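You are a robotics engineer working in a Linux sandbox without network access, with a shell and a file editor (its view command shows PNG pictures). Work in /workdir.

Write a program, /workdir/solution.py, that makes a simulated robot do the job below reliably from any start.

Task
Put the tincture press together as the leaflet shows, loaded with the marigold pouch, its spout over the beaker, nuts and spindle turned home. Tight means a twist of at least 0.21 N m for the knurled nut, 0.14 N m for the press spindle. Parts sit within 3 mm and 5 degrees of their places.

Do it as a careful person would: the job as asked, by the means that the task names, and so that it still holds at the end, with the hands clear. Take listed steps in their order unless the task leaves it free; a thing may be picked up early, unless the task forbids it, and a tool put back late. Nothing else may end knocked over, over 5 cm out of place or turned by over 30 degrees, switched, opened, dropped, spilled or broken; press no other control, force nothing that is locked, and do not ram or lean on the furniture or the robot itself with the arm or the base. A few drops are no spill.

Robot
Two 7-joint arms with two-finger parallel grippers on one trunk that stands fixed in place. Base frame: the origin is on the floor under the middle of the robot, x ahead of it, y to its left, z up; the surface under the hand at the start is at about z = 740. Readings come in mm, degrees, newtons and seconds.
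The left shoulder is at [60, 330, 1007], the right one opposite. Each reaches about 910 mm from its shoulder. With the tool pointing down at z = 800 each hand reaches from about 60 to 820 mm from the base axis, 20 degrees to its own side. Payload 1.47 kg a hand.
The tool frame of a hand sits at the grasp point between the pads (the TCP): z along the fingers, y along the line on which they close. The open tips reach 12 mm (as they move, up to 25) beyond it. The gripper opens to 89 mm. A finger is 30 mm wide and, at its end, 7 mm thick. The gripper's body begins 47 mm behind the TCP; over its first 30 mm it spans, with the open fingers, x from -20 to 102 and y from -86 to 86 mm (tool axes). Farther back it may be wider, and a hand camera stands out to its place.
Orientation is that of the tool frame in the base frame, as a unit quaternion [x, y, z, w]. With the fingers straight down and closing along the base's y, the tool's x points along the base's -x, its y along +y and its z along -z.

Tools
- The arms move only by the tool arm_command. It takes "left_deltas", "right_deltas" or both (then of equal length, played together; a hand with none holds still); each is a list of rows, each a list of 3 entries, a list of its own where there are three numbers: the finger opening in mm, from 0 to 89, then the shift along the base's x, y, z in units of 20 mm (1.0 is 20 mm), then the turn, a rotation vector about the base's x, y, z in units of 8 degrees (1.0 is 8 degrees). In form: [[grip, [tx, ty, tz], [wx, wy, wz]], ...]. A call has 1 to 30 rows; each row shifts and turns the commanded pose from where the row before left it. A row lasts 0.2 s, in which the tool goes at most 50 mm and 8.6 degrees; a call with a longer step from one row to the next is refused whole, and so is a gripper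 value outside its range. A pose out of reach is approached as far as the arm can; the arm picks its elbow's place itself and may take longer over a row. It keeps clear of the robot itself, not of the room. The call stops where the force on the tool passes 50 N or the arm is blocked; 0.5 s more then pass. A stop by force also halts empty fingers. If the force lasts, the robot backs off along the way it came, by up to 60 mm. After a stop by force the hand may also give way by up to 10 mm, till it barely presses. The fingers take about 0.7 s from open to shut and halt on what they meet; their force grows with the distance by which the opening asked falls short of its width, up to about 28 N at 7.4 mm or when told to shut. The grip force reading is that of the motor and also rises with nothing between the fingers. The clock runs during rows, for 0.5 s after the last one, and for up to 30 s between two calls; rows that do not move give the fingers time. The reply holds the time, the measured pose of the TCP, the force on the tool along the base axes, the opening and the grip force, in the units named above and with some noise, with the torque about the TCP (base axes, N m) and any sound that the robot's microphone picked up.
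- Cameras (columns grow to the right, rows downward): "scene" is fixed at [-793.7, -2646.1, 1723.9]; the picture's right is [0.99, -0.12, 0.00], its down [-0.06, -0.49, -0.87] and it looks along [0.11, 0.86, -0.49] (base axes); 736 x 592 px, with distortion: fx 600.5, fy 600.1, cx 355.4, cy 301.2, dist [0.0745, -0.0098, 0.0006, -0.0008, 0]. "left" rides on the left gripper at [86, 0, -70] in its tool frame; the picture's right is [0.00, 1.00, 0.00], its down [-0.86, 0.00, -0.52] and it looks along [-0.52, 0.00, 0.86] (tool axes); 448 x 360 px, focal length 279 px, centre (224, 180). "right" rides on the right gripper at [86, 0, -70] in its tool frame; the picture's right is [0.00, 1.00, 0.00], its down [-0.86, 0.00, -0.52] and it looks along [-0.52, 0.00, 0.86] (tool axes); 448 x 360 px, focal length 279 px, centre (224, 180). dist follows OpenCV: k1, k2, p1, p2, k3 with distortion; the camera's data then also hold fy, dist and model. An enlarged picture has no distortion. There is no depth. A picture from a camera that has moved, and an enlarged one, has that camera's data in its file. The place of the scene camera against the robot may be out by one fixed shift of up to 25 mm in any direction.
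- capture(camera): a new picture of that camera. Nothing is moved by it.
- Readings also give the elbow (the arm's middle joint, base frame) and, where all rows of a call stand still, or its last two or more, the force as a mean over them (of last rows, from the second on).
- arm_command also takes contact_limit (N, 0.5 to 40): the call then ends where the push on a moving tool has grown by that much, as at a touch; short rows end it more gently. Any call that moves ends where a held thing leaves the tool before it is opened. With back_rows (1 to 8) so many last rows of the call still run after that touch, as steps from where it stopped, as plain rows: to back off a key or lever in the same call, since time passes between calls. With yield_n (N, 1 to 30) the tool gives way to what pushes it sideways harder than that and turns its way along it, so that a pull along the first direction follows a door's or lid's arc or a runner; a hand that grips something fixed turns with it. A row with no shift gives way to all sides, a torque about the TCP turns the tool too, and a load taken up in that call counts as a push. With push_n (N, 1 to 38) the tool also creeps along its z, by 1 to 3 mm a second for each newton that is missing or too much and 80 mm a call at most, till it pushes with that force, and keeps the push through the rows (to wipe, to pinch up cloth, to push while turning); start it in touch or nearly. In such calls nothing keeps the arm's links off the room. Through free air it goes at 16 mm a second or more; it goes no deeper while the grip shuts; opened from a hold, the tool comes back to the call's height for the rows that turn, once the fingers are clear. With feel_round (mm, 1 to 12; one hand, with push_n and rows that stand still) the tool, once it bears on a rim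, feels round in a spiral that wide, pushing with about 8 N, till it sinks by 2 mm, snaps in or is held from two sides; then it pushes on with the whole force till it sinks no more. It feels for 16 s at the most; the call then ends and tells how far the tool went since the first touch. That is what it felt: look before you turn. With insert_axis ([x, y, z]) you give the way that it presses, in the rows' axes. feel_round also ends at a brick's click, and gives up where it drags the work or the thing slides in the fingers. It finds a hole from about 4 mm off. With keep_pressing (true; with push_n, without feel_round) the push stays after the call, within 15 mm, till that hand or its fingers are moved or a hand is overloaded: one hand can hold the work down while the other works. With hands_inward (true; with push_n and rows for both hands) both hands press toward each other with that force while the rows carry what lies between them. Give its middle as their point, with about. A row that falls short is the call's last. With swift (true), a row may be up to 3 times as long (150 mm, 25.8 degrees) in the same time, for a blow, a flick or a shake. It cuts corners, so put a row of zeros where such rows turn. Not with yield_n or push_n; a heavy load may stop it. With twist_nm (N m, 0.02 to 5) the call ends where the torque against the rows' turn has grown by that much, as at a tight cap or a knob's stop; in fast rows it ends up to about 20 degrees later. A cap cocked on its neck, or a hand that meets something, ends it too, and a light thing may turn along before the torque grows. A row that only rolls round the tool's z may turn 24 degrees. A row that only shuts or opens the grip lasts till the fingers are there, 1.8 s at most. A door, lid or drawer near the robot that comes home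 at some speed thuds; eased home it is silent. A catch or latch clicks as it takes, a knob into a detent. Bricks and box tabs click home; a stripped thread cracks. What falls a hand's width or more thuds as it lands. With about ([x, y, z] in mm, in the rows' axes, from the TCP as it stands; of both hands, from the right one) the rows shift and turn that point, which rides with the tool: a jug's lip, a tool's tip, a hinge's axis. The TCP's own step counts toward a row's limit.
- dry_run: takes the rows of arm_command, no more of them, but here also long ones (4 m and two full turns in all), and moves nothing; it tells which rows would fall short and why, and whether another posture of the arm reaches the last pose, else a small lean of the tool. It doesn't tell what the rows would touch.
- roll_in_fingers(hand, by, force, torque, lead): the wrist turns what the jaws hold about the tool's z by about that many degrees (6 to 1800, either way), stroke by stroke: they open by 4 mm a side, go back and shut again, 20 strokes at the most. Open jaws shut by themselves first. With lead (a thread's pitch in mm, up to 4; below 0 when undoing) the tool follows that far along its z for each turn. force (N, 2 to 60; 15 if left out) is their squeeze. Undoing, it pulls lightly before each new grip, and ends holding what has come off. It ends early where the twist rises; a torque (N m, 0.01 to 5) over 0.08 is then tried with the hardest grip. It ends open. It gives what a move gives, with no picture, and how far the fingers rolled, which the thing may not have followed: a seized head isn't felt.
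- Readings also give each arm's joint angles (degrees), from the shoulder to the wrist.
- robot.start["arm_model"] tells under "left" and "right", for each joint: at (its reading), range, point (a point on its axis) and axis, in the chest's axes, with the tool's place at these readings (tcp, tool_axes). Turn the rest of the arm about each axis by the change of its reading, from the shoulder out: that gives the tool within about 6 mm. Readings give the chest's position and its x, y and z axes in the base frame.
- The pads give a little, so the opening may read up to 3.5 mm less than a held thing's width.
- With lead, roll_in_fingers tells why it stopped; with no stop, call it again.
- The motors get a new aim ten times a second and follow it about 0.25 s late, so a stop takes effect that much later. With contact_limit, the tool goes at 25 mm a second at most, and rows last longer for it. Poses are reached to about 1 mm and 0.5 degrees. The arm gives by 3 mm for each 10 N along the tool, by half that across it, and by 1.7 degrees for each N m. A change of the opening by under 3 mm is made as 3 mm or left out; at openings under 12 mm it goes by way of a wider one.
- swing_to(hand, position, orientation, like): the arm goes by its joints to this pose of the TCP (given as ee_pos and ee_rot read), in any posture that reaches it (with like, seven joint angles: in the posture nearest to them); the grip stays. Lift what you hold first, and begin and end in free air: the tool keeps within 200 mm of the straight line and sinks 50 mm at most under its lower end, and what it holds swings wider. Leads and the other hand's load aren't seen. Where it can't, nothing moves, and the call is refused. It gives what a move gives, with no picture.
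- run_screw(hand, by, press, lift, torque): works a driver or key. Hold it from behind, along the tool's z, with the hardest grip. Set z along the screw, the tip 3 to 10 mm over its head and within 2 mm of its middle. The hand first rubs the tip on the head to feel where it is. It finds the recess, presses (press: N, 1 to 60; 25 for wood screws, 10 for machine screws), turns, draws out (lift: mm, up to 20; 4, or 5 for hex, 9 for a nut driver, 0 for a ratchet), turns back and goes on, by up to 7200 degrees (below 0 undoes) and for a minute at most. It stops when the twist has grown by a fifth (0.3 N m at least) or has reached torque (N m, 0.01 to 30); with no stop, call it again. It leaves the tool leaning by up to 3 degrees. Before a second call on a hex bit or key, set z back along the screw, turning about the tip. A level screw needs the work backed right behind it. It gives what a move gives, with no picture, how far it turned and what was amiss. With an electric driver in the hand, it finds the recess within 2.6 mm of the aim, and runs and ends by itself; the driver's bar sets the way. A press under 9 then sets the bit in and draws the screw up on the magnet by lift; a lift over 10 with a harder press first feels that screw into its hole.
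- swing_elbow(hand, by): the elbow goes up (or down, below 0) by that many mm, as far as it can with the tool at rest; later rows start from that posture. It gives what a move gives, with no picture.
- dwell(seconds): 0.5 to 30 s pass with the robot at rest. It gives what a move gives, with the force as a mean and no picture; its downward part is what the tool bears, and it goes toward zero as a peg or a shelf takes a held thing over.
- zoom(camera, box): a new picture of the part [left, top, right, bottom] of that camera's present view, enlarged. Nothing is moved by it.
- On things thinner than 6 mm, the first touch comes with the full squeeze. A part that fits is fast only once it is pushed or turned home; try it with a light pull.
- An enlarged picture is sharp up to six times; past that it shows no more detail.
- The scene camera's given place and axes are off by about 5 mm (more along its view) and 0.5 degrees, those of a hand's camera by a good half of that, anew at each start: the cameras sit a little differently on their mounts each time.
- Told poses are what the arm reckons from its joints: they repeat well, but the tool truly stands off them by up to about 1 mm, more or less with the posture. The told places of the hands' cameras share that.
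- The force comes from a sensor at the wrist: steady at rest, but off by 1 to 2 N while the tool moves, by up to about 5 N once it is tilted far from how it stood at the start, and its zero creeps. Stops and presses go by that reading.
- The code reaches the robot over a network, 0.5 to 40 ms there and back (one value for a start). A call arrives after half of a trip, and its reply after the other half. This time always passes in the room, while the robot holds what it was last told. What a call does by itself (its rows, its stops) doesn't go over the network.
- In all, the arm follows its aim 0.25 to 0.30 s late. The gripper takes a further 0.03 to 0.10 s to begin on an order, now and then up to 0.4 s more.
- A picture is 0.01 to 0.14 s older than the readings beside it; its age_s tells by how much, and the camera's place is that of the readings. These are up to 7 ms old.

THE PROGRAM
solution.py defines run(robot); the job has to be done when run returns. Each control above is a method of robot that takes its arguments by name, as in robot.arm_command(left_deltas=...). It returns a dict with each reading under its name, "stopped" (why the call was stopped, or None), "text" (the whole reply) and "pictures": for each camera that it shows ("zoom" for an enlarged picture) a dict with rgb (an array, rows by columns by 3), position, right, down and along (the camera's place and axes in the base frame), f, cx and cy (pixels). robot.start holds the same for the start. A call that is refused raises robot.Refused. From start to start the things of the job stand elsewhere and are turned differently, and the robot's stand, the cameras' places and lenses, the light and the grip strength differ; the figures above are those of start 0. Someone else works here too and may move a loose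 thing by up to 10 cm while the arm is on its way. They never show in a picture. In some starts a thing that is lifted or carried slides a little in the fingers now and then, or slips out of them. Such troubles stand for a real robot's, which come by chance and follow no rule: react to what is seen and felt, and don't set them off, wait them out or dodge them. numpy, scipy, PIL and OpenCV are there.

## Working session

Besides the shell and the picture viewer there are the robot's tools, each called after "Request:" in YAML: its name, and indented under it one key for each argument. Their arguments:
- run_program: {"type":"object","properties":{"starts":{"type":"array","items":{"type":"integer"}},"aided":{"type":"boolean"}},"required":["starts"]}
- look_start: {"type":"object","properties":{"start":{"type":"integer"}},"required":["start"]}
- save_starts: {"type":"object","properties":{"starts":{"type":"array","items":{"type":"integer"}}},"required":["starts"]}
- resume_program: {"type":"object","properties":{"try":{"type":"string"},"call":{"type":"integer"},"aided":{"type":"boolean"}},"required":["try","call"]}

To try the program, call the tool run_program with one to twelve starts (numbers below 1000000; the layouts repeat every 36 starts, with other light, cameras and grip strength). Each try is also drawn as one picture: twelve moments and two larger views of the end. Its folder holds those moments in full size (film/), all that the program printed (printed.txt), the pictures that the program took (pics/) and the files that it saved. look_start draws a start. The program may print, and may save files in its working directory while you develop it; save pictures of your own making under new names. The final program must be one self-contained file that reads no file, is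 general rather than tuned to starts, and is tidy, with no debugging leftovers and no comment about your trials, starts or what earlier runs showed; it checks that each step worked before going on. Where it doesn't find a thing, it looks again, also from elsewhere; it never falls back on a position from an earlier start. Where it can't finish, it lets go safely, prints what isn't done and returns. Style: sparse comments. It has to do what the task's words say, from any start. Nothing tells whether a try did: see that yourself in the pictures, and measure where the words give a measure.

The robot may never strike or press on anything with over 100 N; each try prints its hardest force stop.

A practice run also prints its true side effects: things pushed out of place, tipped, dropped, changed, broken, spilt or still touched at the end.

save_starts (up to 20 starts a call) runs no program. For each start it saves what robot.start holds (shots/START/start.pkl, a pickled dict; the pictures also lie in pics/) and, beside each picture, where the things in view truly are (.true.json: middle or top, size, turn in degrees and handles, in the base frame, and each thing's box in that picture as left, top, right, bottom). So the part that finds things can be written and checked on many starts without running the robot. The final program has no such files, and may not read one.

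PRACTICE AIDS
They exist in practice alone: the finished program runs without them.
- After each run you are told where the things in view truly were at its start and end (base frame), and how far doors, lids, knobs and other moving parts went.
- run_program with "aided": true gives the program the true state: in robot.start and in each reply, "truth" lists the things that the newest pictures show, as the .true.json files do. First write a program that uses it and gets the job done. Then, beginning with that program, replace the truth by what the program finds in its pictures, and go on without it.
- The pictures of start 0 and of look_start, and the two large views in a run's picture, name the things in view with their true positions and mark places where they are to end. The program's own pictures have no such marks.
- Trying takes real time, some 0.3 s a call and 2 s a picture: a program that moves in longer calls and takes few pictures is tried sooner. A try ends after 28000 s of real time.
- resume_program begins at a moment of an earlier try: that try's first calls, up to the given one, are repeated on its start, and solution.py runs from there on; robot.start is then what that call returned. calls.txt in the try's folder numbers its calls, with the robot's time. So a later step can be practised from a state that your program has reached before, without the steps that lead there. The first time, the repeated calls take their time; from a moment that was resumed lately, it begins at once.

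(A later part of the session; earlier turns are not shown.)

```bash
cd /workdir && wc -l src/* dev/*.py && cat dev/build.sh && cat dev/go.py && cat dev/hook.py
```

```text
   106 src/a_head.py
   131 src/b_shape.py
   151 src/c_parts.py
   387 src/d_see.py
   171 src/e_arm.py
   140 src/f_plan.py
   134 src/g_bench.py
   397 src/h_job.py
    40 dev/ba.py
    57 dev/base.py
    33 dev/collect.py
    51 dev/collect2.py
    45 dev/curves.py
    24 dev/data.py
    25 dev/data2.py
    22 dev/e1.py
    18 dev/e2.py
    26 dev/e3.py
    28 dev/exp.py
    43 dev/exp2.py
    46 dev/fing.py
    20 dev/go.py
    63 dev/hook.py
    48 dev/joint.py
    26 dev/kin.py
    22 dev/lay.py
    26 dev/lib.py
    12 dev/mont.py
    31 dev/rect.py
    24 dev/t1.py
    24 dev/t2.py
    15 dev/t3.py
    17 dev/t4.py
    57 dev/t5.py
    16 dev/t6.py
    12 dev/t7.py
    19 dev/t8.py
    10 dev/tw.py
    17 dev/view.py
  2534 total
#!/bin/bash
# build.sh FILE...: sources + hooks + given dev files; build.sh final: tidy program
cd /workdir
if [ "$1" = final ]; then cat src/*.py | grep -v '# DEV$' > solution.py
else cat src/*.py dev/hook.py "$@" > solution.py; fi
python -m py_compile solution.py && wc -l solution.py
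import traceback
def run(robot):
    job = Job(Spy(robot))
    try:
        if RESUME: load_state(job, RESUME)
        else: job.get_ready()
        for k, step in enumerate(LEAFLET):
            if not FIRST <= k < STEPS: continue
            if not (RESUME and k == FIRST and SCREW_ONLY):
                save_state(job, k)
                job.persist(job.fit, step)
            if step.pitch:
                save_state(job, f'{k}s')
                job.persist(job.screw, step)
        save_state(job, STEPS)
        for arm in job.arms: job.park(arm)
    except Exception:
        log('FAIL', traceback.format_exc())
    import resource; log('done', resource.getrusage(0).ru_maxrss // 1024, 'MB', _tm.process_time(), 's cpu')
STEPS = 13; FIRST = 0; RESUME = None; SCREW_ONLY = False
# ---- development hooks
import pickle as _pk, time as _tm
_LOG = open('log.txt', 'w'); _T0 = _tm.time(); _CLOCK = [0.0]; _N = [0]
np.set_printoptions(suppress=True, precision=2, linewidth=200)
def log(*a):
    print(f'[{_N[0]} {_CLOCK[0]:.0f}s rt{_tm.time() - _T0:.0f}]', *[round(float(x), 2) if isinstance(x, (float, np.floating)) else x for x in a], file=_LOG, flush=True)
LIMIT = 4500
class Spy:
    def __init__(s, robot): s.robot = robot; s.start = robot.start; s.Refused = robot.Refused; s.truth = robot.start.get('truth'); s.last = robot.start; _SPY.append(s); s.fill()
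    def fill(s):
        if 'left' in s.start.get('pictures', {}) and 'arm_model' in s.start: return
        old = _pk.load(open('/workdir/shots/0/start.pkl', 'rb'))
        s.start = {**{k: v for k, v in old.items() if k != 'pictures'}, **s.start, 'pictures': {h: s.capture(camera=h)['pictures'][h] for h in ('left', 'right')}}
    def __getattr__(s, name):
        def call(**kw):
            if _tm.time() - _T0 > LIMIT: raise RuntimeError('dev time limit')
            r = getattr(s.robot, name)(**kw); _N[0] += 1
            if 'clock' in r: _CLOCK[0] = r['clock']
            if r.get('truth'):
                s.truth = r['truth']
                for t in s.truth:
                    if t['tilt'] > 9 and t['name'] != 'leaflet': _ODD[t['name']] = (t['centre'], t['tilt'], t['yaw'])
            if 'left_elbow' in r: s.last = r
            if 'out of reach' in r['text']: log('REACH', [l for l in r['text'].split('\n') if 'out of reach' in l])
            if r.get('stopped') and 'as much as was asked' not in r['stopped']: log('STOP', r['stopped'][:110])
            for l in r['text'].split('\n'):
                if 'sound' in l or 'heard' in l or 'microphone' in l: log('SOUND', l)
            return r
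        return call
_K = [0]; _ODD = {}
def odd_things():
    d = dict(_ODD); _ODD.clear(); return d
def truth_of(kind): return [(t["centre"], t["tilt"]) for t in _SPY[-1].truth or [] if kind.name in t["name"]]
def keep(p, tag, extra=None):
    _K[0] += 1
    if isinstance(extra, Part): extra = [extra]
    if isinstance(extra, list): extra = [(q.kind.name, q.place) for q in extra]
    _pk.dump(dict(png=cv2.imencode('.png', p.rgb)[1], f=p.f, centre=p.centre, told=p.told, tool=p.tool, gap=p.gap0, hand=p.arm.hand,
                  mount=p.arm.mount, camera=p.arm.camera, extra=extra, tint=p.arm.table_tint, load=p.load and (p.load.kind.name, p.grasp)), open(f'k{_K[0]:03d}_{_N[0]}_{tag}.pkl', 'wb'))
_pinit = Picture.__init__
def _pi(s, data, arm): _pinit(s, data, arm); s.gap0 = arm.gap
Picture.__init__ = _pi
def vec(T): return np.r_[T[:3, 3], Rotation.from_matrix(T[:3, :3]).as_rotvec(degrees=True)]
_SPY = []
def off(part):
    L = [t for t in _SPY[-1].truth or [] if part.kind.name in t['name']]
    if not L: return ''
    t = min(L, key=lambda t: length(np.array(t['centre'][:2]) - part.at[:2]))
    at = np.array([*t['centre'][:2], t['foot_top_z'][0]]); yaw = t['yaw'] + 90 * (part.kind in (PAN, BAR))
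    if part.kind is PAN: at = at + 10.3 * heading(yaw)
    return f"ERR {(part.at - at).round(1)} yaw {wrap(yaw_of(part.place) - yaw, part.kind.period) if part.kind.period else yaw:.1f} tilt {t['tilt']}/{lean_of(part.place):.1f} true {at.round(1)}"
def save_state(job, tag):
    S = dict(press=[(p.kind.name, p.place) for p in job.press], loose=[(p.kind.name, p.place) for p in job.loose], fixtures=job.fixtures, free_table=job.free_table, surveys=job.surveys,
             arms=[dict(mount=a.mount, table_tint=a.table_tint, camera=a.camera, focal=a.focal, frame=a.frame, aim=a.aim, opening=a.opening, shoulder=a.shoulder, grasp=a.grasp, width=a.width, source=a.source, load=a.load and a.load.kind.name) for a in job.arms])
    _pk.dump(S, open(f'state_{tag}_{_N[0]}.pkl', 'wb'))
KINDS = {k.name: k for k in (BASE, ROD, HEAD, *(s.kind for s in LEAFLET))}
def load_state(job, f):
    S = _pk.load(open(f, 'rb'))
    job.press, job.loose = ([Part(KINDS[n], T) for n, T in S[k]] for k in ('press', 'loose'))
    job.fixtures, job.free_table, job.surveys = S['fixtures'], S['free_table'], S['surveys']
    for a, d in zip(job.arms, S['arms']):
        a.__dict__.update(d)
        if a.load: a.load = Part(KINDS[a.load], a.tool @ a.grasp)
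```

```bash
cd /workdir && cat src/a_head.py src/b_shape.py src/c_parts.py
```

```text
"""Assembles the tincture press.  Lengths are in mm, angles in degrees, poses are 4 x 4 matrices."""
import collections
import functools
import itertools
from dataclasses import dataclass

import cv2
import numpy as np
from scipy import ndimage
from scipy.spatial.transform import Rotation

TABLE = 740.0
UP = np.array([0.0, 0.0, 1.0])


class Trouble(Exception):
    """A step did not work."""


class Lost(Trouble):
    """A loose part is not where it was thought to be."""


# ---------------------------------------------------------------- poses

def pose(position=(0, 0, 0), turn=(0, 0, 0)):
    """A pose from a position and a rotation vector, or a stack of poses from stacks of them."""
    position, turn = np.broadcast_arrays(np.asarray(position, float), np.asarray(turn, float))
    T = np.tile(np.eye(4), (*position.shape[:-1], 1, 1))
    T[..., :3, :3] = Rotation.from_rotvec(np.radians(turn).reshape(-1, 3)).as_matrix().reshape(T[..., :3, :3].shape)
    T[..., :3, 3] = position
    return T


def spin(angle):
    return pose(turn=np.multiply.outer(angle, UP))


def tool_pose(position, yaw, tilt=0.0, roll=0.0):
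    """Fingers down, the camera's side toward yaw; tilt swings the finger tips toward that side."""
    T = spin(yaw) @ pose(turn=np.multiply.outer(tilt, (0, -1, 0)))
    return pose(position) @ T @ pose(turn=np.multiply.outer(np.add(roll, 180), (1, 0, 0)))


def tool_angles(T):
    yaw, pitch, roll = Rotation.from_matrix(T[:3, :3]).as_euler("ZYX", degrees=True)
    return np.array([yaw, -pitch, wrap(roll - 180)])


def inverse(T):
    return np.linalg.inv(T)


def apply(T, points):
    return np.asarray(points, float) @ np.swapaxes(T[..., :3, :3], -1, -2) + (T[:, None] if T.ndim > 2 else T)[..., :3, 3]


def raised(T, height):
    return pose(height * UP) @ T


def turned(T, turn, about):
    return pose(about, turn) @ pose(-np.asarray(about)) @ T


def turn_between(A, B):
    return Rotation.from_matrix(B[:3, :3] @ A[:3, :3].T).as_rotvec(degrees=True)


def bearing(v):
    return np.degrees(np.arctan2(v[..., 1], v[..., 0]))


def yaw_of(T):
    return bearing(T[..., :3, 0])


def lean_of(T):
    return float(np.degrees(np.arccos(np.clip(T[2, 2], -1, 1))))


def wrap(angle, period=360.0):
    return (angle + period / 2) % period - period / 2


def heading(angle):
    a = np.radians(angle)
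    return np.stack([np.cos(a), np.sin(a), 0 * a], -1)


def length(v):
    return np.linalg.norm(v, axis=-1)


def unit(v):
    return v / np.maximum(length(v), 1e-9)[..., None]


def grid(*axes):
    return np.stack(np.meshgrid(*axes, indexing="ij"), -1).reshape(-1, len(axes)).astype(float)


def span(reach, step):
    return np.arange(-reach, reach + step / 2, step)


# ---------------------------------------------------------------- shapes

class Shape:
    """A part in its own frame (origin at the middle of its foot): solids, and the edges that a picture shows."""

    def __init__(self, glass=False):
        self.drums, self.boxes, self.walls, self.sides, self.curves, self.details = [], [], [], [], [], []
        self.glass = glass

    def drum(self, radius, z0, z1, bore=0.0, at=(0, 0)):
        self.drums.append((*at, bore, radius, z0, z1))
        return self

    def box(self, x0, x1, y0, y1, z0, z1):
        self.boxes.append(np.sort([[x0, y0, z0], [x1, y1, z1]], 0).astype(float))
        return self

    def ring(self, radius, z, at=(0, 0), arc=(0, 360)):
        count = int(np.clip(radius * 3, 24, 72) * (arc[1] - arc[0]) / 360)
        out = heading(arc[0] + (np.arange(count) + 0.5) / count * (arc[1] - arc[0]))
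        self.curves.append((radius * out + [*at, z], np.cross(UP, out)))
        return self

    def line(self, a, b, spacing=3.0):
        a, b = np.array([a, b], float)
        count = max(3, int(length(b - a) / spacing))
        self.curves.append((a + (np.arange(count)[:, None] + 0.5) / count * (b - a), np.tile(unit(b - a), (count, 1))))
        return self

    def square(self, half, z):
        for out in heading(np.arange(4) * 90):
            middle, along = half * out + z * UP, 0.75 * half * np.cross(UP, out)
            self.line(middle - along, middle + along, half / 6)
        return self

    def side(self, a, b, z0, z1):
        """An upright face that runs from a to b with the solid on its left; its outline counts as an edge."""
        self.sides.append((*Shape().line((*a, 0), (*b, 0), 5).curves[0], z0, z1))
        return self

    def wall(self, radius, z0, z1, at=(0, 0)):
        self.walls.append((*at, radius, z0, z1))
        return self

    def edges(self, eye, close=False):
        """Points and tangents of the edges, with the outlines as seen from eye."""
        curves = self.curves + self.details * close
        for points, tangents, z0, z1 in self.sides:
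            facing = np.cross(tangents[0], UP) @ (eye - points[0]) > 0
            curves.append((points + (z0 if facing else z1) * UP, tangents))
        for x, y, radius, z0, z1 in self.walls:
            away = eye[:2] - (x, y)
            if length(away) > 1.6 * radius:
                zs = np.linspace(z0, z1, int(np.clip((z1 - z0) / 2, 5, 20)))
                for out in heading(bearing(away) + np.degrees(np.arccos(radius / length(away))) * np.array([-1, 1])):
                    curves.append(((x, y, 0) + radius * out + zs[:, None] * UP, np.tile(UP, (len(zs), 1))))
        return np.vstack([c[0] for c in curves]), np.vstack([c[1] for c in curves])

    def hides(self, points, eye, grow):
        """Which of the points its solids, grown by so much, hide from eye."""
        hidden = np.zeros(len(points), bool)
        if self.glass:
            return hidden
        ray = eye - points
        ray = np.where(np.abs(ray) < 1e-9, 1e-9, ray)
        for low, high in self.boxes:
            a, b = (low - grow - points) / ray, (high + grow - points) / ray
            enter, leave = np.minimum(a, b).max(1), np.maximum(a, b).min(1)
            hidden |= (enter < leave) & (leave > 0) & (enter < 1)
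        for x, y, bore, radius, z0, z1 in self.drums:
            a, b = (z0 - grow - points[:, 2]) / ray[:, 2], (z1 + grow - points[:, 2]) / ray[:, 2]
            enter, leave = np.maximum(np.minimum(a, b), 0), np.minimum(np.maximum(a, b), 1)
            start, way = points[:, :2] - (x, y), ray[:, :2]
            nearest = np.clip(-(start * way).sum(1) / (way * way).sum(1), enter, np.maximum(enter, leave))
            near, r0, r1 = (length(start + t[:, None] * way) for t in (nearest, enter, leave))
            hidden |= (enter < leave) & (near < radius + grow) & (np.maximum(r0, r1) > (bore - grow if bore else -1))
        return hidden

    def prisms(self, T):
        """The solids at pose T as rows of x, y, yaw, half sizes, radius, bore and top."""
        rows = [(x, y, z1, 0, 0, radius, bore) for x, y, bore, radius, _, z1 in self.drums]
        rows += [(*(low + high)[:2] / 2, high[2], *(high - low)[:2] / 2, 0, 0) for low, high in self.boxes]
        rows = np.array(rows, float)
        tops = apply(T, rows[:, :3])
        return np.column_stack([tops[:, :2], np.full(len(rows), yaw_of(T)), rows[:, 3:], tops[:, 2]])

    def underside(self):
        points = [(x, y, z0) + radius * heading(np.arange(0, 360, min(60, 600 / radius)))
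                  for x, y, _, radius, z0, _ in self.drums]
        points += [grid(*(np.linspace(a, b, 2 + int((b - a) / 12)) for a, b in zip(low[:2], high[:2])), low[2:])
                   for low, high in self.boxes]
        return np.vstack(points)


def finger_reach(gap):
    """How far the finger tips stand beyond the TCP."""
    return np.sqrt(55 ** 2 - (np.clip(gap, 0, 89) / 2 - 8.985) ** 2) - 30.04


def finger_shape(gap):
    shape, y, z = Shape(), gap / 2, finger_reach(gap)
    lines = [((-12, 0.12, -1.4), (11, 0.12, -1.4), 1.4), ((-14.5, 0.12, -5), (-14.5, 0.12, -34), 1.4),
             ((16.13, 7.04, -4), (16.13, 7.04, -9 if gap > 70 else -12 if gap > 30 else -26), 0.6),
             ((16.13, 2.8, -2.66), (16.13, 6.2, -2.66), 0.35)]
    if gap < 60:
        lines.append(((7.83, 14.07, -12), (7.83, 14.07, -30), 1.5))
    if gap < 30:
        lines.append(((7.83, 9.5, -11.47), (7.83, 12.3, -11.47), 0.35))
    for s in (-1, 1):
        for a, b, spacing in lines:
            shape.line(np.add(a, (0, y, z)) * (1, s, 1), np.add(b, (0, y, z)) * (1, s, 1), spacing)
        shape.box(-15, 16, s * y, s * (y + 7), z - 45, z - 1)
        shape.box(-8, 8, s * (y + 7), s * (y + 14), z - 45, z - 11)
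        shape.box(-14, 14, s * (y + 2), s * (y + 50), -75, z - 35)
    return shape


def gripper_balls(gap):
    """The gripper and its camera as rows of x, y, z and radius in the tool frame."""
    y, z = gap / 2, finger_reach(gap)
    half = [grid((-16, -8, 0, 8, 16), (y, y + 7), z - np.array([0, 12, 24, 36]), [0]),
            grid((-8, 0, 8), [y + 14], z - np.array([9, 19, 29]), [0]),
            np.linspace((0, y + 9, z - 44, 14), (0, 42 + 0.38 * gap, -41 - 0.3 * gap, 14), 4),
            np.linspace((0, 42 + 0.38 * gap, -41 - 0.3 * gap, 14), (0, 40, -100, 14), 4)[1:],
            [(4, 30, -70, 25), (4, 10, -70, 25), (0, 16, -110, 38), (0, 16, -135, 38)]]
    half = np.vstack(half)
    middle = [[(-45, 0, -92, 20), (-45, 0, -110, 20), (93, 0, -80, 23), (72, 0, -95, 14), (52, 0, -110, 14)],
              grid([0], [0], np.arange(-160, -281, -30), [43])]
    return np.vstack([half, half * (1, -1, 1, 1), *middle])


# ---------------------------------------------------------------- the parts

RODS = ((0, 72), (0, -72))
ROD_TOP = 211.4


@dataclass(eq=False)
class Kind:
    name: str
    shape: Shape
    radius: float       # of the room that it takes on the table
    rings: list         # radius and height of the circles that it is spotted by
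    probe: tuple        # radius and height of the circle where its colour is read
    tint: tuple         # log of red to green and of blue to green against the table's, and their scatter
    period: float = 0   # the turn after which it looks the same; 0 if it is round
    width: float = 0    # between the fingers
    squeeze: float = 0  # the opening asked while it is held
    low: float = 0      # of the finger tips above its foot
    lift: float = 45    # till it is free of where it stood
    stand: float = 0    # of its foot above the table, in the rack
    rack: Shape = None  # the piece of the rack that it stands in


def base_shape():
    shape = Shape().drum(33, 0, 58).drum(40, 0, 16).box(-45, 50, -97, 97, 0, 13).box(-112, 0, -42, 42, 0, 13)
    shape.ring(33, 58).ring(40, 14).ring(22, 16, (-80.3, 0)).ring(24.8, 16, (-80.3, 0))
    shape.side((50, -76), (50, 76), 0, 13).side((-112, 24), (-112, -24), 0, 13)
    shape.side((28, 97), (-34, 97), 0, 13).side((-34, -97), (28, -97), 0, 13)
    shape.side((-49, 92), (-104, 43), 0, 13).side((-104, -43), (-49, -92), 0, 13)
    for at in RODS:
        shape.drum(10.9, 0, 58, at=at).ring(10.9, 58, at)
    return shape


def pan_shape():
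    shape = Shape().drum(52.5, 0, 4).drum(52.5, 0, 20, 51).drum(4, 0, 12).box(-73, -52, -6.5, 6.5, 0, 12)
    shape.ring(52.5, 20, arc=(-170, 170)).ring(50.7, 20, arc=(-170, 170)).ring(4, 11.5)
    for s, at in zip((1, -1), RODS):
        shape.drum(12, 0, 5, 4.5, at).box(-8, 8, s * 52, s * 66, 0, 5)
        shape.ring(12, 5, at, (s * 90 - 125, s * 90 + 125)).ring(4.35, 5, at)
        shape.line((-55, s * 6.5, 12), (-72, s * 6.5, 12), 1.5)
    return shape


def bar_shape():
    shape = Shape().box(-14, 14, -88, 88, 0, 16).drum(12, 16, 24, 6.4).ring(12, 24).ring(7.8, 24)
    for s, at in zip((1, -1), RODS):
        shape.ring(4.6, 16, at).side((s * 13.9, -s * 84), (s * 13.9, s * 84), 0, 16).side((s * 11, s * 88), (-s * 11, s * 88), 0, 16)
    return shape


def wheel_shape():
    shape = Shape().drum(38, 2, 8, 30).drum(35, 0, 10, 33).box(-12, 12, -12, 12, 0, 20)
    shape.ring(39, 5).ring(29, 5).square(12, 20).square(7.3, 20)
    for out in heading(np.arange(4) * 90):
        for across in (-4, 4):
            shape.line(*(r * out + across * np.cross(UP, out) + 5 * UP for r in (14, 27)))
    return shape


def drain_shape():
    shape = Shape().drum(26, 0, 12).ring(25, 12).ring(4.4, 12).wall(25.6, 1, 11)
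    shape.details = round_shape(26, 12, [(r + step, 12) for r in (9.6, 13.6, 17.6, 21.6) for step in (0, 1.35)]).curves
    return shape


def spindle_shape():
    shape = Shape().drum(5, 0, 57).drum(6, 57, 85).drum(13.5, 85, 99).drum(4.9, 99, 115)
    return shape.ring(13.7, 99).ring(13.8, 85.5).wall(14, 86, 98).wall(5, 36, 55)


def head_shape():
    shape = Shape().box(-4.9, 4.9, -4.9, 4.9, 0, 16).square(5, 16.2).square(5, 0)
    for corner in 5 * np.sqrt(2) * heading(45 + np.arange(4) * 90):
        shape.line(corner + 2 * UP, corner + 15 * UP, 2)
    return shape


def round_shape(radius, height, rings, bore=0.0, wall=None, glass=False):
    shape = Shape(glass).drum(radius, 0, height, bore)
    for ring in rings:
        shape.ring(*ring)
    return shape.wall(radius, *wall) if wall else shape


GREY = (-0.15, 0.15, 0.2)
GOLD = (-0.03, -0.7, 0.2)
BASE = Kind("press base", base_shape(), 100, [(33, 58), (40, 14)], (22, 58), (-0.7, 0.1, 0.2), 360)
ROD = Kind("rod", Shape().drum(3.84, 58, ROD_TOP - 1).ring(3, ROD_TOP).wall(3.84, 120, 182).wall(4, 189, 207), 4, [], (), ())
BEAKER = Kind("beaker", round_shape(21, 38, [(21, 38), (19.45, 38), (21, 0.5)], wall=(2, 36), glass=True), 21,
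              [(20.2, 38)], (10, 10), (-0.05, 0.05, 0.25), width=41, squeeze=33, low=21)
PAN = Kind("juice pan", pan_shape(), 60, [(52, 20)], (30, 4), GREY, 360, width=4.9, low=6)
DRAIN = Kind("drain plate", drain_shape(), 26, [(25.3, 12), (4.4, 12)], (24, 12), GREY, width=52, low=2.5)
BASKET = Kind("press basket", round_shape(29, 62, [(29.1, 62), (26.8, 62), (29, 0)], 26.7, (4, 58)), 29,
              [(28, 62)], (28, 62), GREY, width=57.5, low=42)
POUCH = Kind("marigold pouch", Shape().drum(23.5, 6, 36).drum(20, 0, 42).ring(24.3, 28).ring(20.5, 42).wall(24.3, 12, 30), 25,
             [(23.5, 32)], (12, 42), (-0.05, -0.25, 0.12), width=46.5, squeeze=38.5, low=28)
PLATE = Kind("pressing plate", round_shape(26, 8, [(26, 8), (26, 0.5), (11.9, 24), (7.8, 24), (12, 8)]).drum(12, 8, 24, 5.5).wall(12, 9, 23),
             26, [(26, 8), (12, 24), (8, 24)], (20, 8), GREY, width=23.7, low=10)
TUBE = Kind("spacer tube", round_shape(9, 112, [(8.9, 112), (5.85, 112), (9, 0)], 4.7, (6, 108)), 9,
            [(9, 112), (5.5, 112)], (7.5, 112), GREY, width=17.6, low=91, lift=55,
            stand=8, rack=Shape().box(-22, 22, -28, 28, -8, 0).drum(4, 0, 55))
BAR = Kind("crossbar", bar_shape(), 20, [(12, 24), (7.5, 24)], (10, 24), GOLD, 180, width=28, low=2.5)
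NUT = Kind("knurled nut", Shape().drum(13.5, 5, 15).drum(13, 5, 16, 4.3).drum(9, 0, 5).ring(13.05, 16).ring(4.3, 16).ring(13.7, 5).wall(14, 6, 14),
           14, [(13.5, 16), (4.3, 16)], (9, 16), GOLD, width=27.7, low=3.5)
SPINDLE = Kind("press spindle", spindle_shape(), 14, [(13.7, 99)], (10.5, 99), GREY, width=27.7, low=83,
               stand=4, rack=Shape().box(-25, 25, -25, 25, -4, 32))
HEAD = Kind("square head of the spindle", head_shape(), 7, [], (), (), 90)
WHEEL = Kind("handwheel", wheel_shape(), 39, [(39, 5), (29, 5)], (34, 9), (0.9, 0.15, 0.3), 90, width=23.9, low=11.5)


@dataclass(eq=False)
class Step:
    kind: Kind
    onto: Kind
    seat: tuple         # of its foot in the frame of that part, where it is let go
    depth: float        # that it slides on
    sink: float = 0     # that it goes on from there, by its weight or its thread
    pitch: float = 0
    tight: float = 0    # N m


LEAFLET = (
    Step(BEAKER, BASE, (-80.3, 0, 14), 4),
    Step(PAN, BASE, (0, 0, 58), ROD_TOP - 58),
    Step(DRAIN, PAN, (0, 0, 4), 8),
    Step(BASKET, DRAIN, (0, 0, 0), 12),
    Step(POUCH, BASKET, (0, 0, 34), 28, 22),
    Step(PLATE, BASKET, (0, 0, 54), 8),
    *(Step(TUBE, BASE, (*at, 63), ROD_TOP - 63) for at in RODS),
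    Step(BAR, BASE, (0, 0, 175), ROD_TOP - 175),
    *(Step(NUT, BASE, (*at, 198.5), ROD_TOP - 198.5, 7.5, 1.25, 0.21) for at in RODS),
    Step(SPINDLE, BAR, (0, 0, -34), 58, 11.8, 3, 0.14),
    Step(WHEEL, HEAD, (0, 0, 0), 16),
)


class Part:
    def __init__(self, kind, place):
        self.kind, self.shape, self.place = kind, kind.shape, place

    @property
    def at(self):
        return self.place[:3, 3]

    def outline(self, margin):
        """Points round the part, so far out."""
        points = self.shape.edges(np.array([500.0, 0.0, 500.0]))[0]
        return apply(self.place, (points[::3, None] + margin * heading(np.arange(0, 360, 90))).reshape(-1, 3))
```

```bash
cd /workdir && cat src/d_see.py
```

```text
# ---------------------------------------------------------------- pictures

def sample(image, pixels):
    flat = pixels.reshape(-1, 2).astype(np.float32)
    rows = np.resize(flat, (-(-len(flat) // 1000), 1000, 2))
    values = cv2.remap(image, rows, None, cv2.INTER_LINEAR, borderMode=cv2.BORDER_REPLICATE)
    return values.reshape(len(rows) * 1000, -1)[:len(flat)].reshape(*pixels.shape[:-1], -1)


def edge_field(tone, blur):
    """Cosine and sine of twice the direction across the edge at each pixel, fading where it is faint."""
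    smooth = cv2.GaussianBlur(tone, (0, 0), blur)
    gx, gy = (cv2.Sobel(smooth, -1, *order, scale=1 / 8) for order in ((1, 0), (0, 1)))
    xx, yy, xy = (np.einsum("ijk,ijk->ij", a, b) for a, b in ((gx, gx), (gy, gy), (gx, gy)))
    field = cv2.GaussianBlur(np.dstack([xx - yy, 2 * xy, xx + yy]), (0, 0), blur)
    return field[..., :2] / (field[..., 2:] + 0.05 / (0.64 + blur ** 2))


def chroma(rgb):
    logs = np.log(rgb.astype(np.float32) + 4)
    return logs[..., ::2] - logs[..., 1:2]


def told_camera(data):
    T = pose(data["position"])
    T[:3, :3] = Rotation.from_matrix(np.stack([data[axis] for axis in ("right", "down", "along")], 1)).as_matrix()
    return T


class Picture:
    def __init__(self, data, arm):
        self.rgb, self.f = data["rgb"], data["f"]
        self.centre = np.array([data["cx"], data["cy"]]) - 0.5
        self.told = told_camera(data)
        self.arm, self.tool, self.fingers = arm, self.told @ inverse(arm.camera), finger_shape(arm.gap)
        self.load, self.grasp = arm.load, arm.grasp
        self.fields = {}

    def tone(self):
        return cv2.GaussianBlur(np.sqrt(self.rgb.astype(np.float32) + 4), (0, 0), 0.8)

    @property
    def camera(self):
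        return self.told @ self.arm.mount

    @property
    def eye(self):
        return self.camera[:3, 3]

    def project(self, points):
        local = (points - self.eye) @ self.camera[:3, :3]
        return self.centre + self.f * local[..., :2] / np.maximum(local[..., 2:], 1.0)

    def lift(self, pixels, z):
        """The points at height z that these pixels show."""
        flat = (np.asarray(pixels, float) - self.centre) / self.f
        rays = np.concatenate([flat, np.ones_like(flat[..., :1])], -1) @ self.camera[:3, :3].T
        return self.eye + rays * ((z - self.eye[2]) / np.minimum(rays[..., 2:], -0.05))

    def scale(self, point):
        """Pixels to the mm at this point."""
        return self.f / max((point - self.eye) @ self.camera[:3, 2], 20.0)

    def inside(self, pixels):
        return ((pixels > 4) & (pixels < np.array(self.rgb.shape[1::-1]) - 5)).all(-1)

    def shows(self, points, parts=()):
        """Which of the points lie in view and behind neither the fingers, what they hold, nor one of the parts."""
        seen = self.inside(self.project(points))
        solids = [(self.fingers, self.tool, 0.8), *((part.shape, part.place, -0.4) for part in parts)]
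        if self.load and self.load not in parts:
            solids.append((self.load.shape, self.tool @ self.grasp, 1.5))
        for shape, place, grow in solids:
            if seen.any():
                back = inverse(place)
                seen[seen] = ~shape.hides(apply(back, points[seen]), apply(back, self.eye), grow)
        return seen

    def edges_of(self, parts, others=()):
        points, tangents = [], []
        for part in parts:
            p, t = part.shape.edges(apply(inverse(part.place), self.eye), bool(self.scale(part.at) > 2.5))
            points.append(apply(part.place, p))
            tangents.append(t @ part.place[:3, :3].T)
        points, tangents = np.vstack(points), np.vstack(tangents)
        seen = self.shows(points, [*parts, *(other for other in others if other not in parts)])
        return points[seen], tangents[seen]

    def normals(self, points, tangents):
        along = unit(self.project(points + 0.2 * tangents) - self.project(points))
        return np.stack([-along[..., 1], along[..., 0]], -1)

    def support(self, points, tangents, blur):
        """For each edge point, from -1 to 1, how well an edge of the picture runs within about blur mm of it."""
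        blur = float(np.clip(np.round(blur * self.scale(points.reshape(-1, 3).mean(0))), 0.6, 12))
        if blur not in self.fields:
            self.fields[blur] = edge_field(self.tone, blur)
        field, (x, y) = sample(self.fields[blur], self.project(points)), np.moveaxis(self.normals(points, tangents), -1, 0)
        return field[..., 0] * (x * x - y * y) + field[..., 1] * 2 * x * y

    def find_edges(self, pixels, normals, reach):
        """The strongest edge within reach pixels along each normal: its offset and its strength."""
        step = max(0.5, reach / 16)
        offsets = span(reach + 2 * step, step)
        along = np.stack([normals[:, 1], -normals[:, 0]], 1)
        probes = pixels[:, None] + offsets[:, None] * normals[:, None]
        profile = sum(sample(self.tone, probes + k * along[:, None]) for k in (-1.5, 0, 1.5)) / 3
        slope = length(profile[:, 2:] - profile[:, :-2]) / (2 * step)
        before, here, after = slope[:, :-2], slope[:, 1:-1], slope[:, 2:]
        peak = (here >= before) & (here > after)
        offsets = offsets[2:-2]
        best = np.argmax(peak * np.sqrt(here) * np.exp(-0.5 * (offsets / (0.7 * reach)) ** 2), 1)
        a, b, c = (v[np.arange(len(best)), best] for v in (before, here, after))
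        shift = np.clip(0.5 * (a - c) / np.minimum(a - 2 * b + c, -1e-6), -0.5, 0.5)
        return offsets[best] + shift * step, np.where(peak.any(1), b, 0.0)


def adjust(model, spread, reaches):
    """Finds the small change that lays a model's edges on those of the pictures.

    model(change) gives a list of (picture, place, tangents), where place(change) gives the edge points; spread is
    how large each entry of the change is expected to be; reaches are the search widths in mm, one for each round.
    Returns the change and the share of the edge points that agree with it.
    """
    spread = np.array(spread, float)
    change = np.zeros(len(spread))
    free = np.flatnonzero(spread)
    agree = 0.0
    for reach in reaches:
        found = []
        for picture, place, tangents in model(change):
            if len(tangents) < 6:
                continue
            points = place(change)
            pixels, normals = picture.project(points), picture.normals(points, tangents)
            scale = picture.scale(points.mean(0))
            width = max(reach * scale, 2.0)
            offset, strength = picture.find_edges(pixels, normals, width)
            moved = [picture.project(place(change + 0.02 * np.eye(len(change))[k])) - pixels for k in free]
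            slope = np.stack([(m * normals).sum(1) for m in moved], 1) / 0.02 / scale
            clear = strength ** 2 / (strength ** 2 + 0.12 ** 2)
            found.append((offset / scale, slope, clear, clear / (1 + len(points) / 60), np.full(len(points), width / scale)))
        if not found:
            return change, 0.0
        miss, slope, clear, weight, size = (np.concatenate(column) for column in zip(*found))
        step = np.zeros(len(free))
        for narrowing in (0.8, 0.5, 0.35, 0.25):
            w = weight / (1 + ((miss - slope @ step) / (narrowing * size)) ** 2) ** 2 / (0.6 * size) ** 2
            normal = slope.T @ (slope * w[:, None]) + np.diag(spread[free] ** -2.0)
            step = np.linalg.solve(normal, slope.T @ (w * miss) - change[free] / spread[free] ** 2)
        change[free] += step
        agree = float(np.mean((np.abs(miss - slope @ step) < 0.55 * size) & (clear > 0.3)))
    return change, agree


def refine(parts, pictures, others, spread, reaches=(2, 1.2, 0.7, 0.5), frame=None):
    """Moves the parts as one body, by shifts and turns in frame, till they fit the pictures; returns how well."""
    frame = pose(parts[0].at) if frame is None else frame
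    starts = [inverse(frame) @ part.place for part in parts]

    def move(change):
        there = frame @ pose(change[:3], change[3:])
        for part, start in zip(parts, starts):
            part.place = there @ start
        return there

    def model(change):
        back = inverse(move(change))
        for picture in pictures:
            points, tangents = picture.edges_of(parts, others)
            yield picture, lambda c, home=apply(back, points): apply(frame @ pose(c[:3], c[3:]), home), tangents

    change, agree = adjust(model, spread, reaches)
    move(change)
    return agree


def rate(parts, pictures, others, motions, blur):
    """How well the pictures bear out the parts' edges after each of these motions."""
    total, count = np.zeros(len(motions)), 10
    for picture in pictures:
        points, tangents = picture.edges_of(parts, others)
        if len(points):
            thin = 1 + len(points) * len(motions) // 150000
            turn = np.swapaxes(motions[:, :3, :3], 1, 2)
            total += thin * picture.support(apply(motions, points[::thin]), tangents[::thin] @ turn, blur).sum(1)
            count += len(points)
    return total / count


def search(parts, pictures, others, changes, blur, frame=None):
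    """Moves the parts by the best of these changes (shifts and turns in frame), the smaller where two fit alike."""
    frame = pose(parts[0].at) if frame is None else frame
    motions = frame @ pose(changes[:, :3], changes[:, 3:]) @ inverse(frame)
    best = np.argmax(rate(parts, pictures, others, motions, blur) - 0.005 * length(changes))
    for part in parts:
        part.place = motions[best] @ part.place


def calibrate(arm, finger_views, press=(), press_views=()):
    """Corrects the camera's place on the hand from pictures of the fingers and, if given, of the press."""
    def remounted(picture, change):
        return picture.camera @ inverse(pose(change[..., :3], change[..., 3:6])) @ inverse(picture.camera)

    def fingers(picture):
        points, tangents = picture.fingers.edges(picture.eye)
        points, tangents = apply(picture.tool, points), tangents @ picture.tool[:3, :3].T
        inside = picture.inside(picture.project(points))
        return points[inside], tangents[inside]

    def shifted(change):
        return press[0].place @ pose(change[6:9], change[9] * UP) @ inverse(press[0].place)

    def model(_):
        for picture in finger_views:
            points, tangents = fingers(picture)
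            yield picture, lambda c, view=picture, p=points: apply(remounted(view, c), p), tangents
        for picture in press_views:
            points, tangents = picture.edges_of(press)
            yield picture, lambda c, view=picture, p=points: apply(remounted(view, c) @ shifted(c), p), tangents

    if not press:
        changes, rating = grid(span(7, 1), span(7, 1), span(12, 2), [0], [0], [0]), 0
        for picture in finger_views:
            points, tangents = fingers(picture)
            rating += picture.support(apply(remounted(picture, changes), points[::2]), tangents[::2], 0.4).sum(1)
        arm.mount = pose(changes[rating.argmax(), :3])
    spread = [2, 2, 3, 0.3, 0.3, 0.3] + [3, 3, 3, 1] * bool(press)
    change, agree = adjust(model, spread, (3, 2, 1.2, 0.8, 0.5, 0.4, 0.4)[0 if press else 2:])
    arm.mount = arm.mount @ pose(change[:3], change[3:6])
    if press:
        motion = shifted(change)
        for part in press:
            part.place = motion @ part.place
    return agree


def flat_changes(reach, step, turns=(0,)):
    return grid(span(reach, step), span(reach, step), [0], [0], [0], turns)


# ---------------------------------------------------------------- finding the parts

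CELL = 1.25
NEAR_CORNER, FAR_CORNER = np.array([140, -700]), np.array([1060, 720])


def plane(low, high, z, cell):
    xs, ys = (np.arange(a, b, cell) for a, b in zip(low, high))
    return grid(xs, ys, [z]).reshape(len(xs), len(ys), 3)


def ring_kernels(radius):
    half = int(radius / CELL) + 3
    down, across = np.mgrid[-half:half + 1, -half:half + 1] * CELL
    weight, angle = np.exp(-0.5 * ((np.hypot(down, across) - radius) / 0.8) ** 2), 2 * np.arctan2(down, across)
    return [(weight * wave(angle) / weight.sum()).astype(np.float32) for wave in (np.cos, np.sin)]


def tint_miss(kind, at, picture):
    """How far the colour at this place is from the kind's, in units of its scatter."""
    radius, z = kind.probe
    points = at + z * UP + radius * heading(np.arange(0, 360, 15))
    tint = np.median(chroma(sample(picture.rgb, picture.project(points))), 0) - picture.arm.table_tint
    return length(tint - kind.tint[:2]) / kind.tint[2]


def ring_centres(kind, picture, low, high):
    """Places between low and high where the picture shows the kind's circles, with a score for each."""
    (rows, columns), floor = picture.rgb.shape[:2], TABLE + kind.stand
    corners = picture.lift(grid((0, columns), (0, rows)), floor + kind.rings[0][1])[:, :2]
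    low, high = np.maximum(low - kind.rings[0][0], corners.min(0)), np.minimum(high + kind.rings[0][0], corners.max(0))
    if (high - low).min() < 2 * kind.rings[0][0]:
        return []
    response = 0
    for z, rings in itertools.groupby(kind.rings, key=lambda ring: ring[1]):
        points = plane(low, high, floor + z, CELL)
        pixels = picture.project(points)
        field = edge_field(sample(picture.tone, pixels), 0.6) * picture.inside(pixels)[..., None]
        kernels = [ring_kernels(radius) for radius, _ in rings]
        response += sum(cv2.filter2D(field[..., k], -1, pair[k], borderType=cv2.BORDER_CONSTANT)
                        for pair in kernels for k in (0, 1)) / len(kind.rings)
    peaks = np.argwhere((response == cv2.dilate(response, np.ones((13, 13), np.uint8))) & (response > 0.3))
    peaks = sorted(map(tuple, peaks), key=lambda peak: -response[peak])[:25]
    places = [np.array([*points[peak][:2], floor]) for peak in peaks]
    return [(response[peak] - 0.04 * tint_miss(kind, at, picture) ** 2, at) for peak, at in zip(peaks, places)]


def crowds(kind, at, part):
    """Whether a part of this kind at that place would stand inside the other part."""
    solids = part.shape.prisms(part.place)
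    solids[:, 6] = 0
    return gaps(np.array([[*at[:2], 0.0, 0.0]]), solids).min() < 0.7 * min(kind.radius, 50)


def rating(parts, pictures, others, blur=0.4):
    return rate(parts, pictures, others, np.eye(4)[None], blur)[0]


def locate(parts, pictures, others, reach=0, sag=0):
    """Fits parts, as one body, within reach (and sag in height) of where they were; returns their rating."""
    turning = bool(parts[0].kind.period)
    if reach:
        search(parts, pictures, others, flat_changes(reach, 1.5, span(6 * turning, 3)), 1.2)
    search(parts, pictures, others, flat_changes(2.4, 0.4), 0.3)
    refine(parts, pictures, others, (1, 1, sag, 0, 0, turning * (2 if reach else 0.5)), (1.2, 0.8, 0.5, 0.5))
    return rating(parts, pictures, others)


def locate_load(arm, pictures):
    """Measures how the load sits in the fingers, where it may have slid and swung; returns its rating."""
    part, turning, fits = arm.load, bool(arm.load.kind.period), []
    pads = pose(apply(arm.tool, (0, 0, finger_reach(arm.gap) - 8))) @ spin(yaw_of(arm.tool))
    for slid in (False, True):
        part.place = arm.tool @ arm.grasp
        if slid:
            search([part], pictures, [], grid(span(9, 1.5), [0], np.arange(-12, 5, 1.5), [0], span(16, 4), [0]), 1.2, pads)
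        search([part], pictures, [], grid(span(2, 0.5), [0], [0], [0], [0], span(2.4 * turning, 0.8)), 0.3, pads)
        refine([part], pictures, [], (1, 0.25, 0.5 + slid, 0.5, 0.7 + slid, turning), (1.2, 0.8, 0.5, 0.5), pads)
        fits.append((rating([part], pictures, []) - 0.12 * slid, part.place))
    score, part.place = max(fits, key=lambda fit: fit[0])
    log("load", part.kind.name, fits[0][0], fits[1][0] + 0.12, vec(inverse(pads) @ part.place @ inverse(arm.tool @ arm.grasp) @ pads), off(part)); keep(pictures[-1], "load", part)  # DEV
    arm.grasp = inverse(arm.tool) @ part.place
    return score


def face(part, pictures, blur):
    """Turns a part to the yaw that its edges bear out best."""
    places = part.place @ spin(np.arange(0, part.kind.period or 1, 3))
    part.place = max(places, key=lambda place: rating([Part(part.kind, place)], pictures, [], blur))


def spot(kind, pictures, others, low, high):
    """Likely parts of this kind between the corners low and high, as pairs of a score and a part."""
    marks = [(*mark, picture) for picture in pictures for mark in ring_centres(kind, picture, low, high)]
    tried, found = [], []
    for _, at, picture in sorted(marks, key=lambda mark: -mark[0]):
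        if len(tried) == 5 or any(length(at - old) < 8 for old in tried) or any(crowds(kind, at, other) for other in others):
            continue
        tried.append(at)
        part = Part(kind, pose(at))
        face(part, [picture], 1.5)
        top = at + kind.probe[1] * UP + kind.probe[0] * heading(np.arange(0, 360, 45))
        fits = []
        for view in pictures:
            if view.shows(top, others).mean() > 0.7:
                seen = Part(kind, part.place)
                refine([seen], [view], others, (3, 3, 0, 0, 0, 3 * bool(kind.period)), (4, 2, 1.2))
                shift = inverse(part.place) @ seen.place
                fits.append((rating([seen], [view], others, 0.6), tint_miss(kind, seen.at, view), *shift[:3, 3], yaw_of(shift)))
        if fits:
            typical = np.median(fits, 0)
            part.place = part.place @ pose(typical[2:5], typical[5] * UP)
            found.append((typical[0] - 0.02 * np.min(fits, 0)[1] ** 2, part))
    return found


def take_stock(kinds, pictures, known, low=NEAR_CORNER, high=FAR_CORNER):
    """Parts of these kinds, the clearest first; what the pictures don't show is left out."""
    candidates = [candidate for kind in dict.fromkeys(kinds) for candidate in spot(kind, pictures, known, low, high)]
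    wanted, found = list(kinds), []
    for score, part in sorted(candidates, key=lambda candidate: -candidate[0]):
        if score > 0.42 and part.kind in wanted and not any(crowds(part.kind, part.at, other) for other in found):
            log("spotted", part.kind.name, score, part.at, yaw_of(part.place))  # DEV
            wanted.remove(part.kind)
            found.append(part)
    return found


def table_tint(pictures):
    points = plane((480, -300), (700, 300), TABLE, 8).reshape(-1, 3)
    return np.median(np.vstack([chroma(sample(view.rgb, view.project(points)))[view.shows(points)] for view in pictures]), 0)


def bare_table(cells, pictures):
    """Which cells belong to the stretch of smooth, table-coloured surface that the pictures show."""
    points, bare = cells.reshape(-1, 3), False
    for picture in pictures:
        pixels, smooth = picture.project(points), cv2.GaussianBlur(picture.rgb, (0, 0), 1.2)
        texture = cv2.morphologyEx(np.log(smooth + np.float32(4)), cv2.MORPH_GRADIENT, np.ones((9, 9), np.uint8))
        plain = length(chroma(sample(smooth, pixels)) - picture.arm.table_tint) < 0.17
        bare = bare | (picture.shows(points) & plain & (sample(texture, pixels).max(1) < 0.2))
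    labels, _ = ndimage.label(ndimage.binary_opening(bare.reshape(cells.shape[:2]), np.ones((3, 3))))
    return labels == np.bincount(labels.ravel(), minlength=2)[1:].argmax() + 1
```

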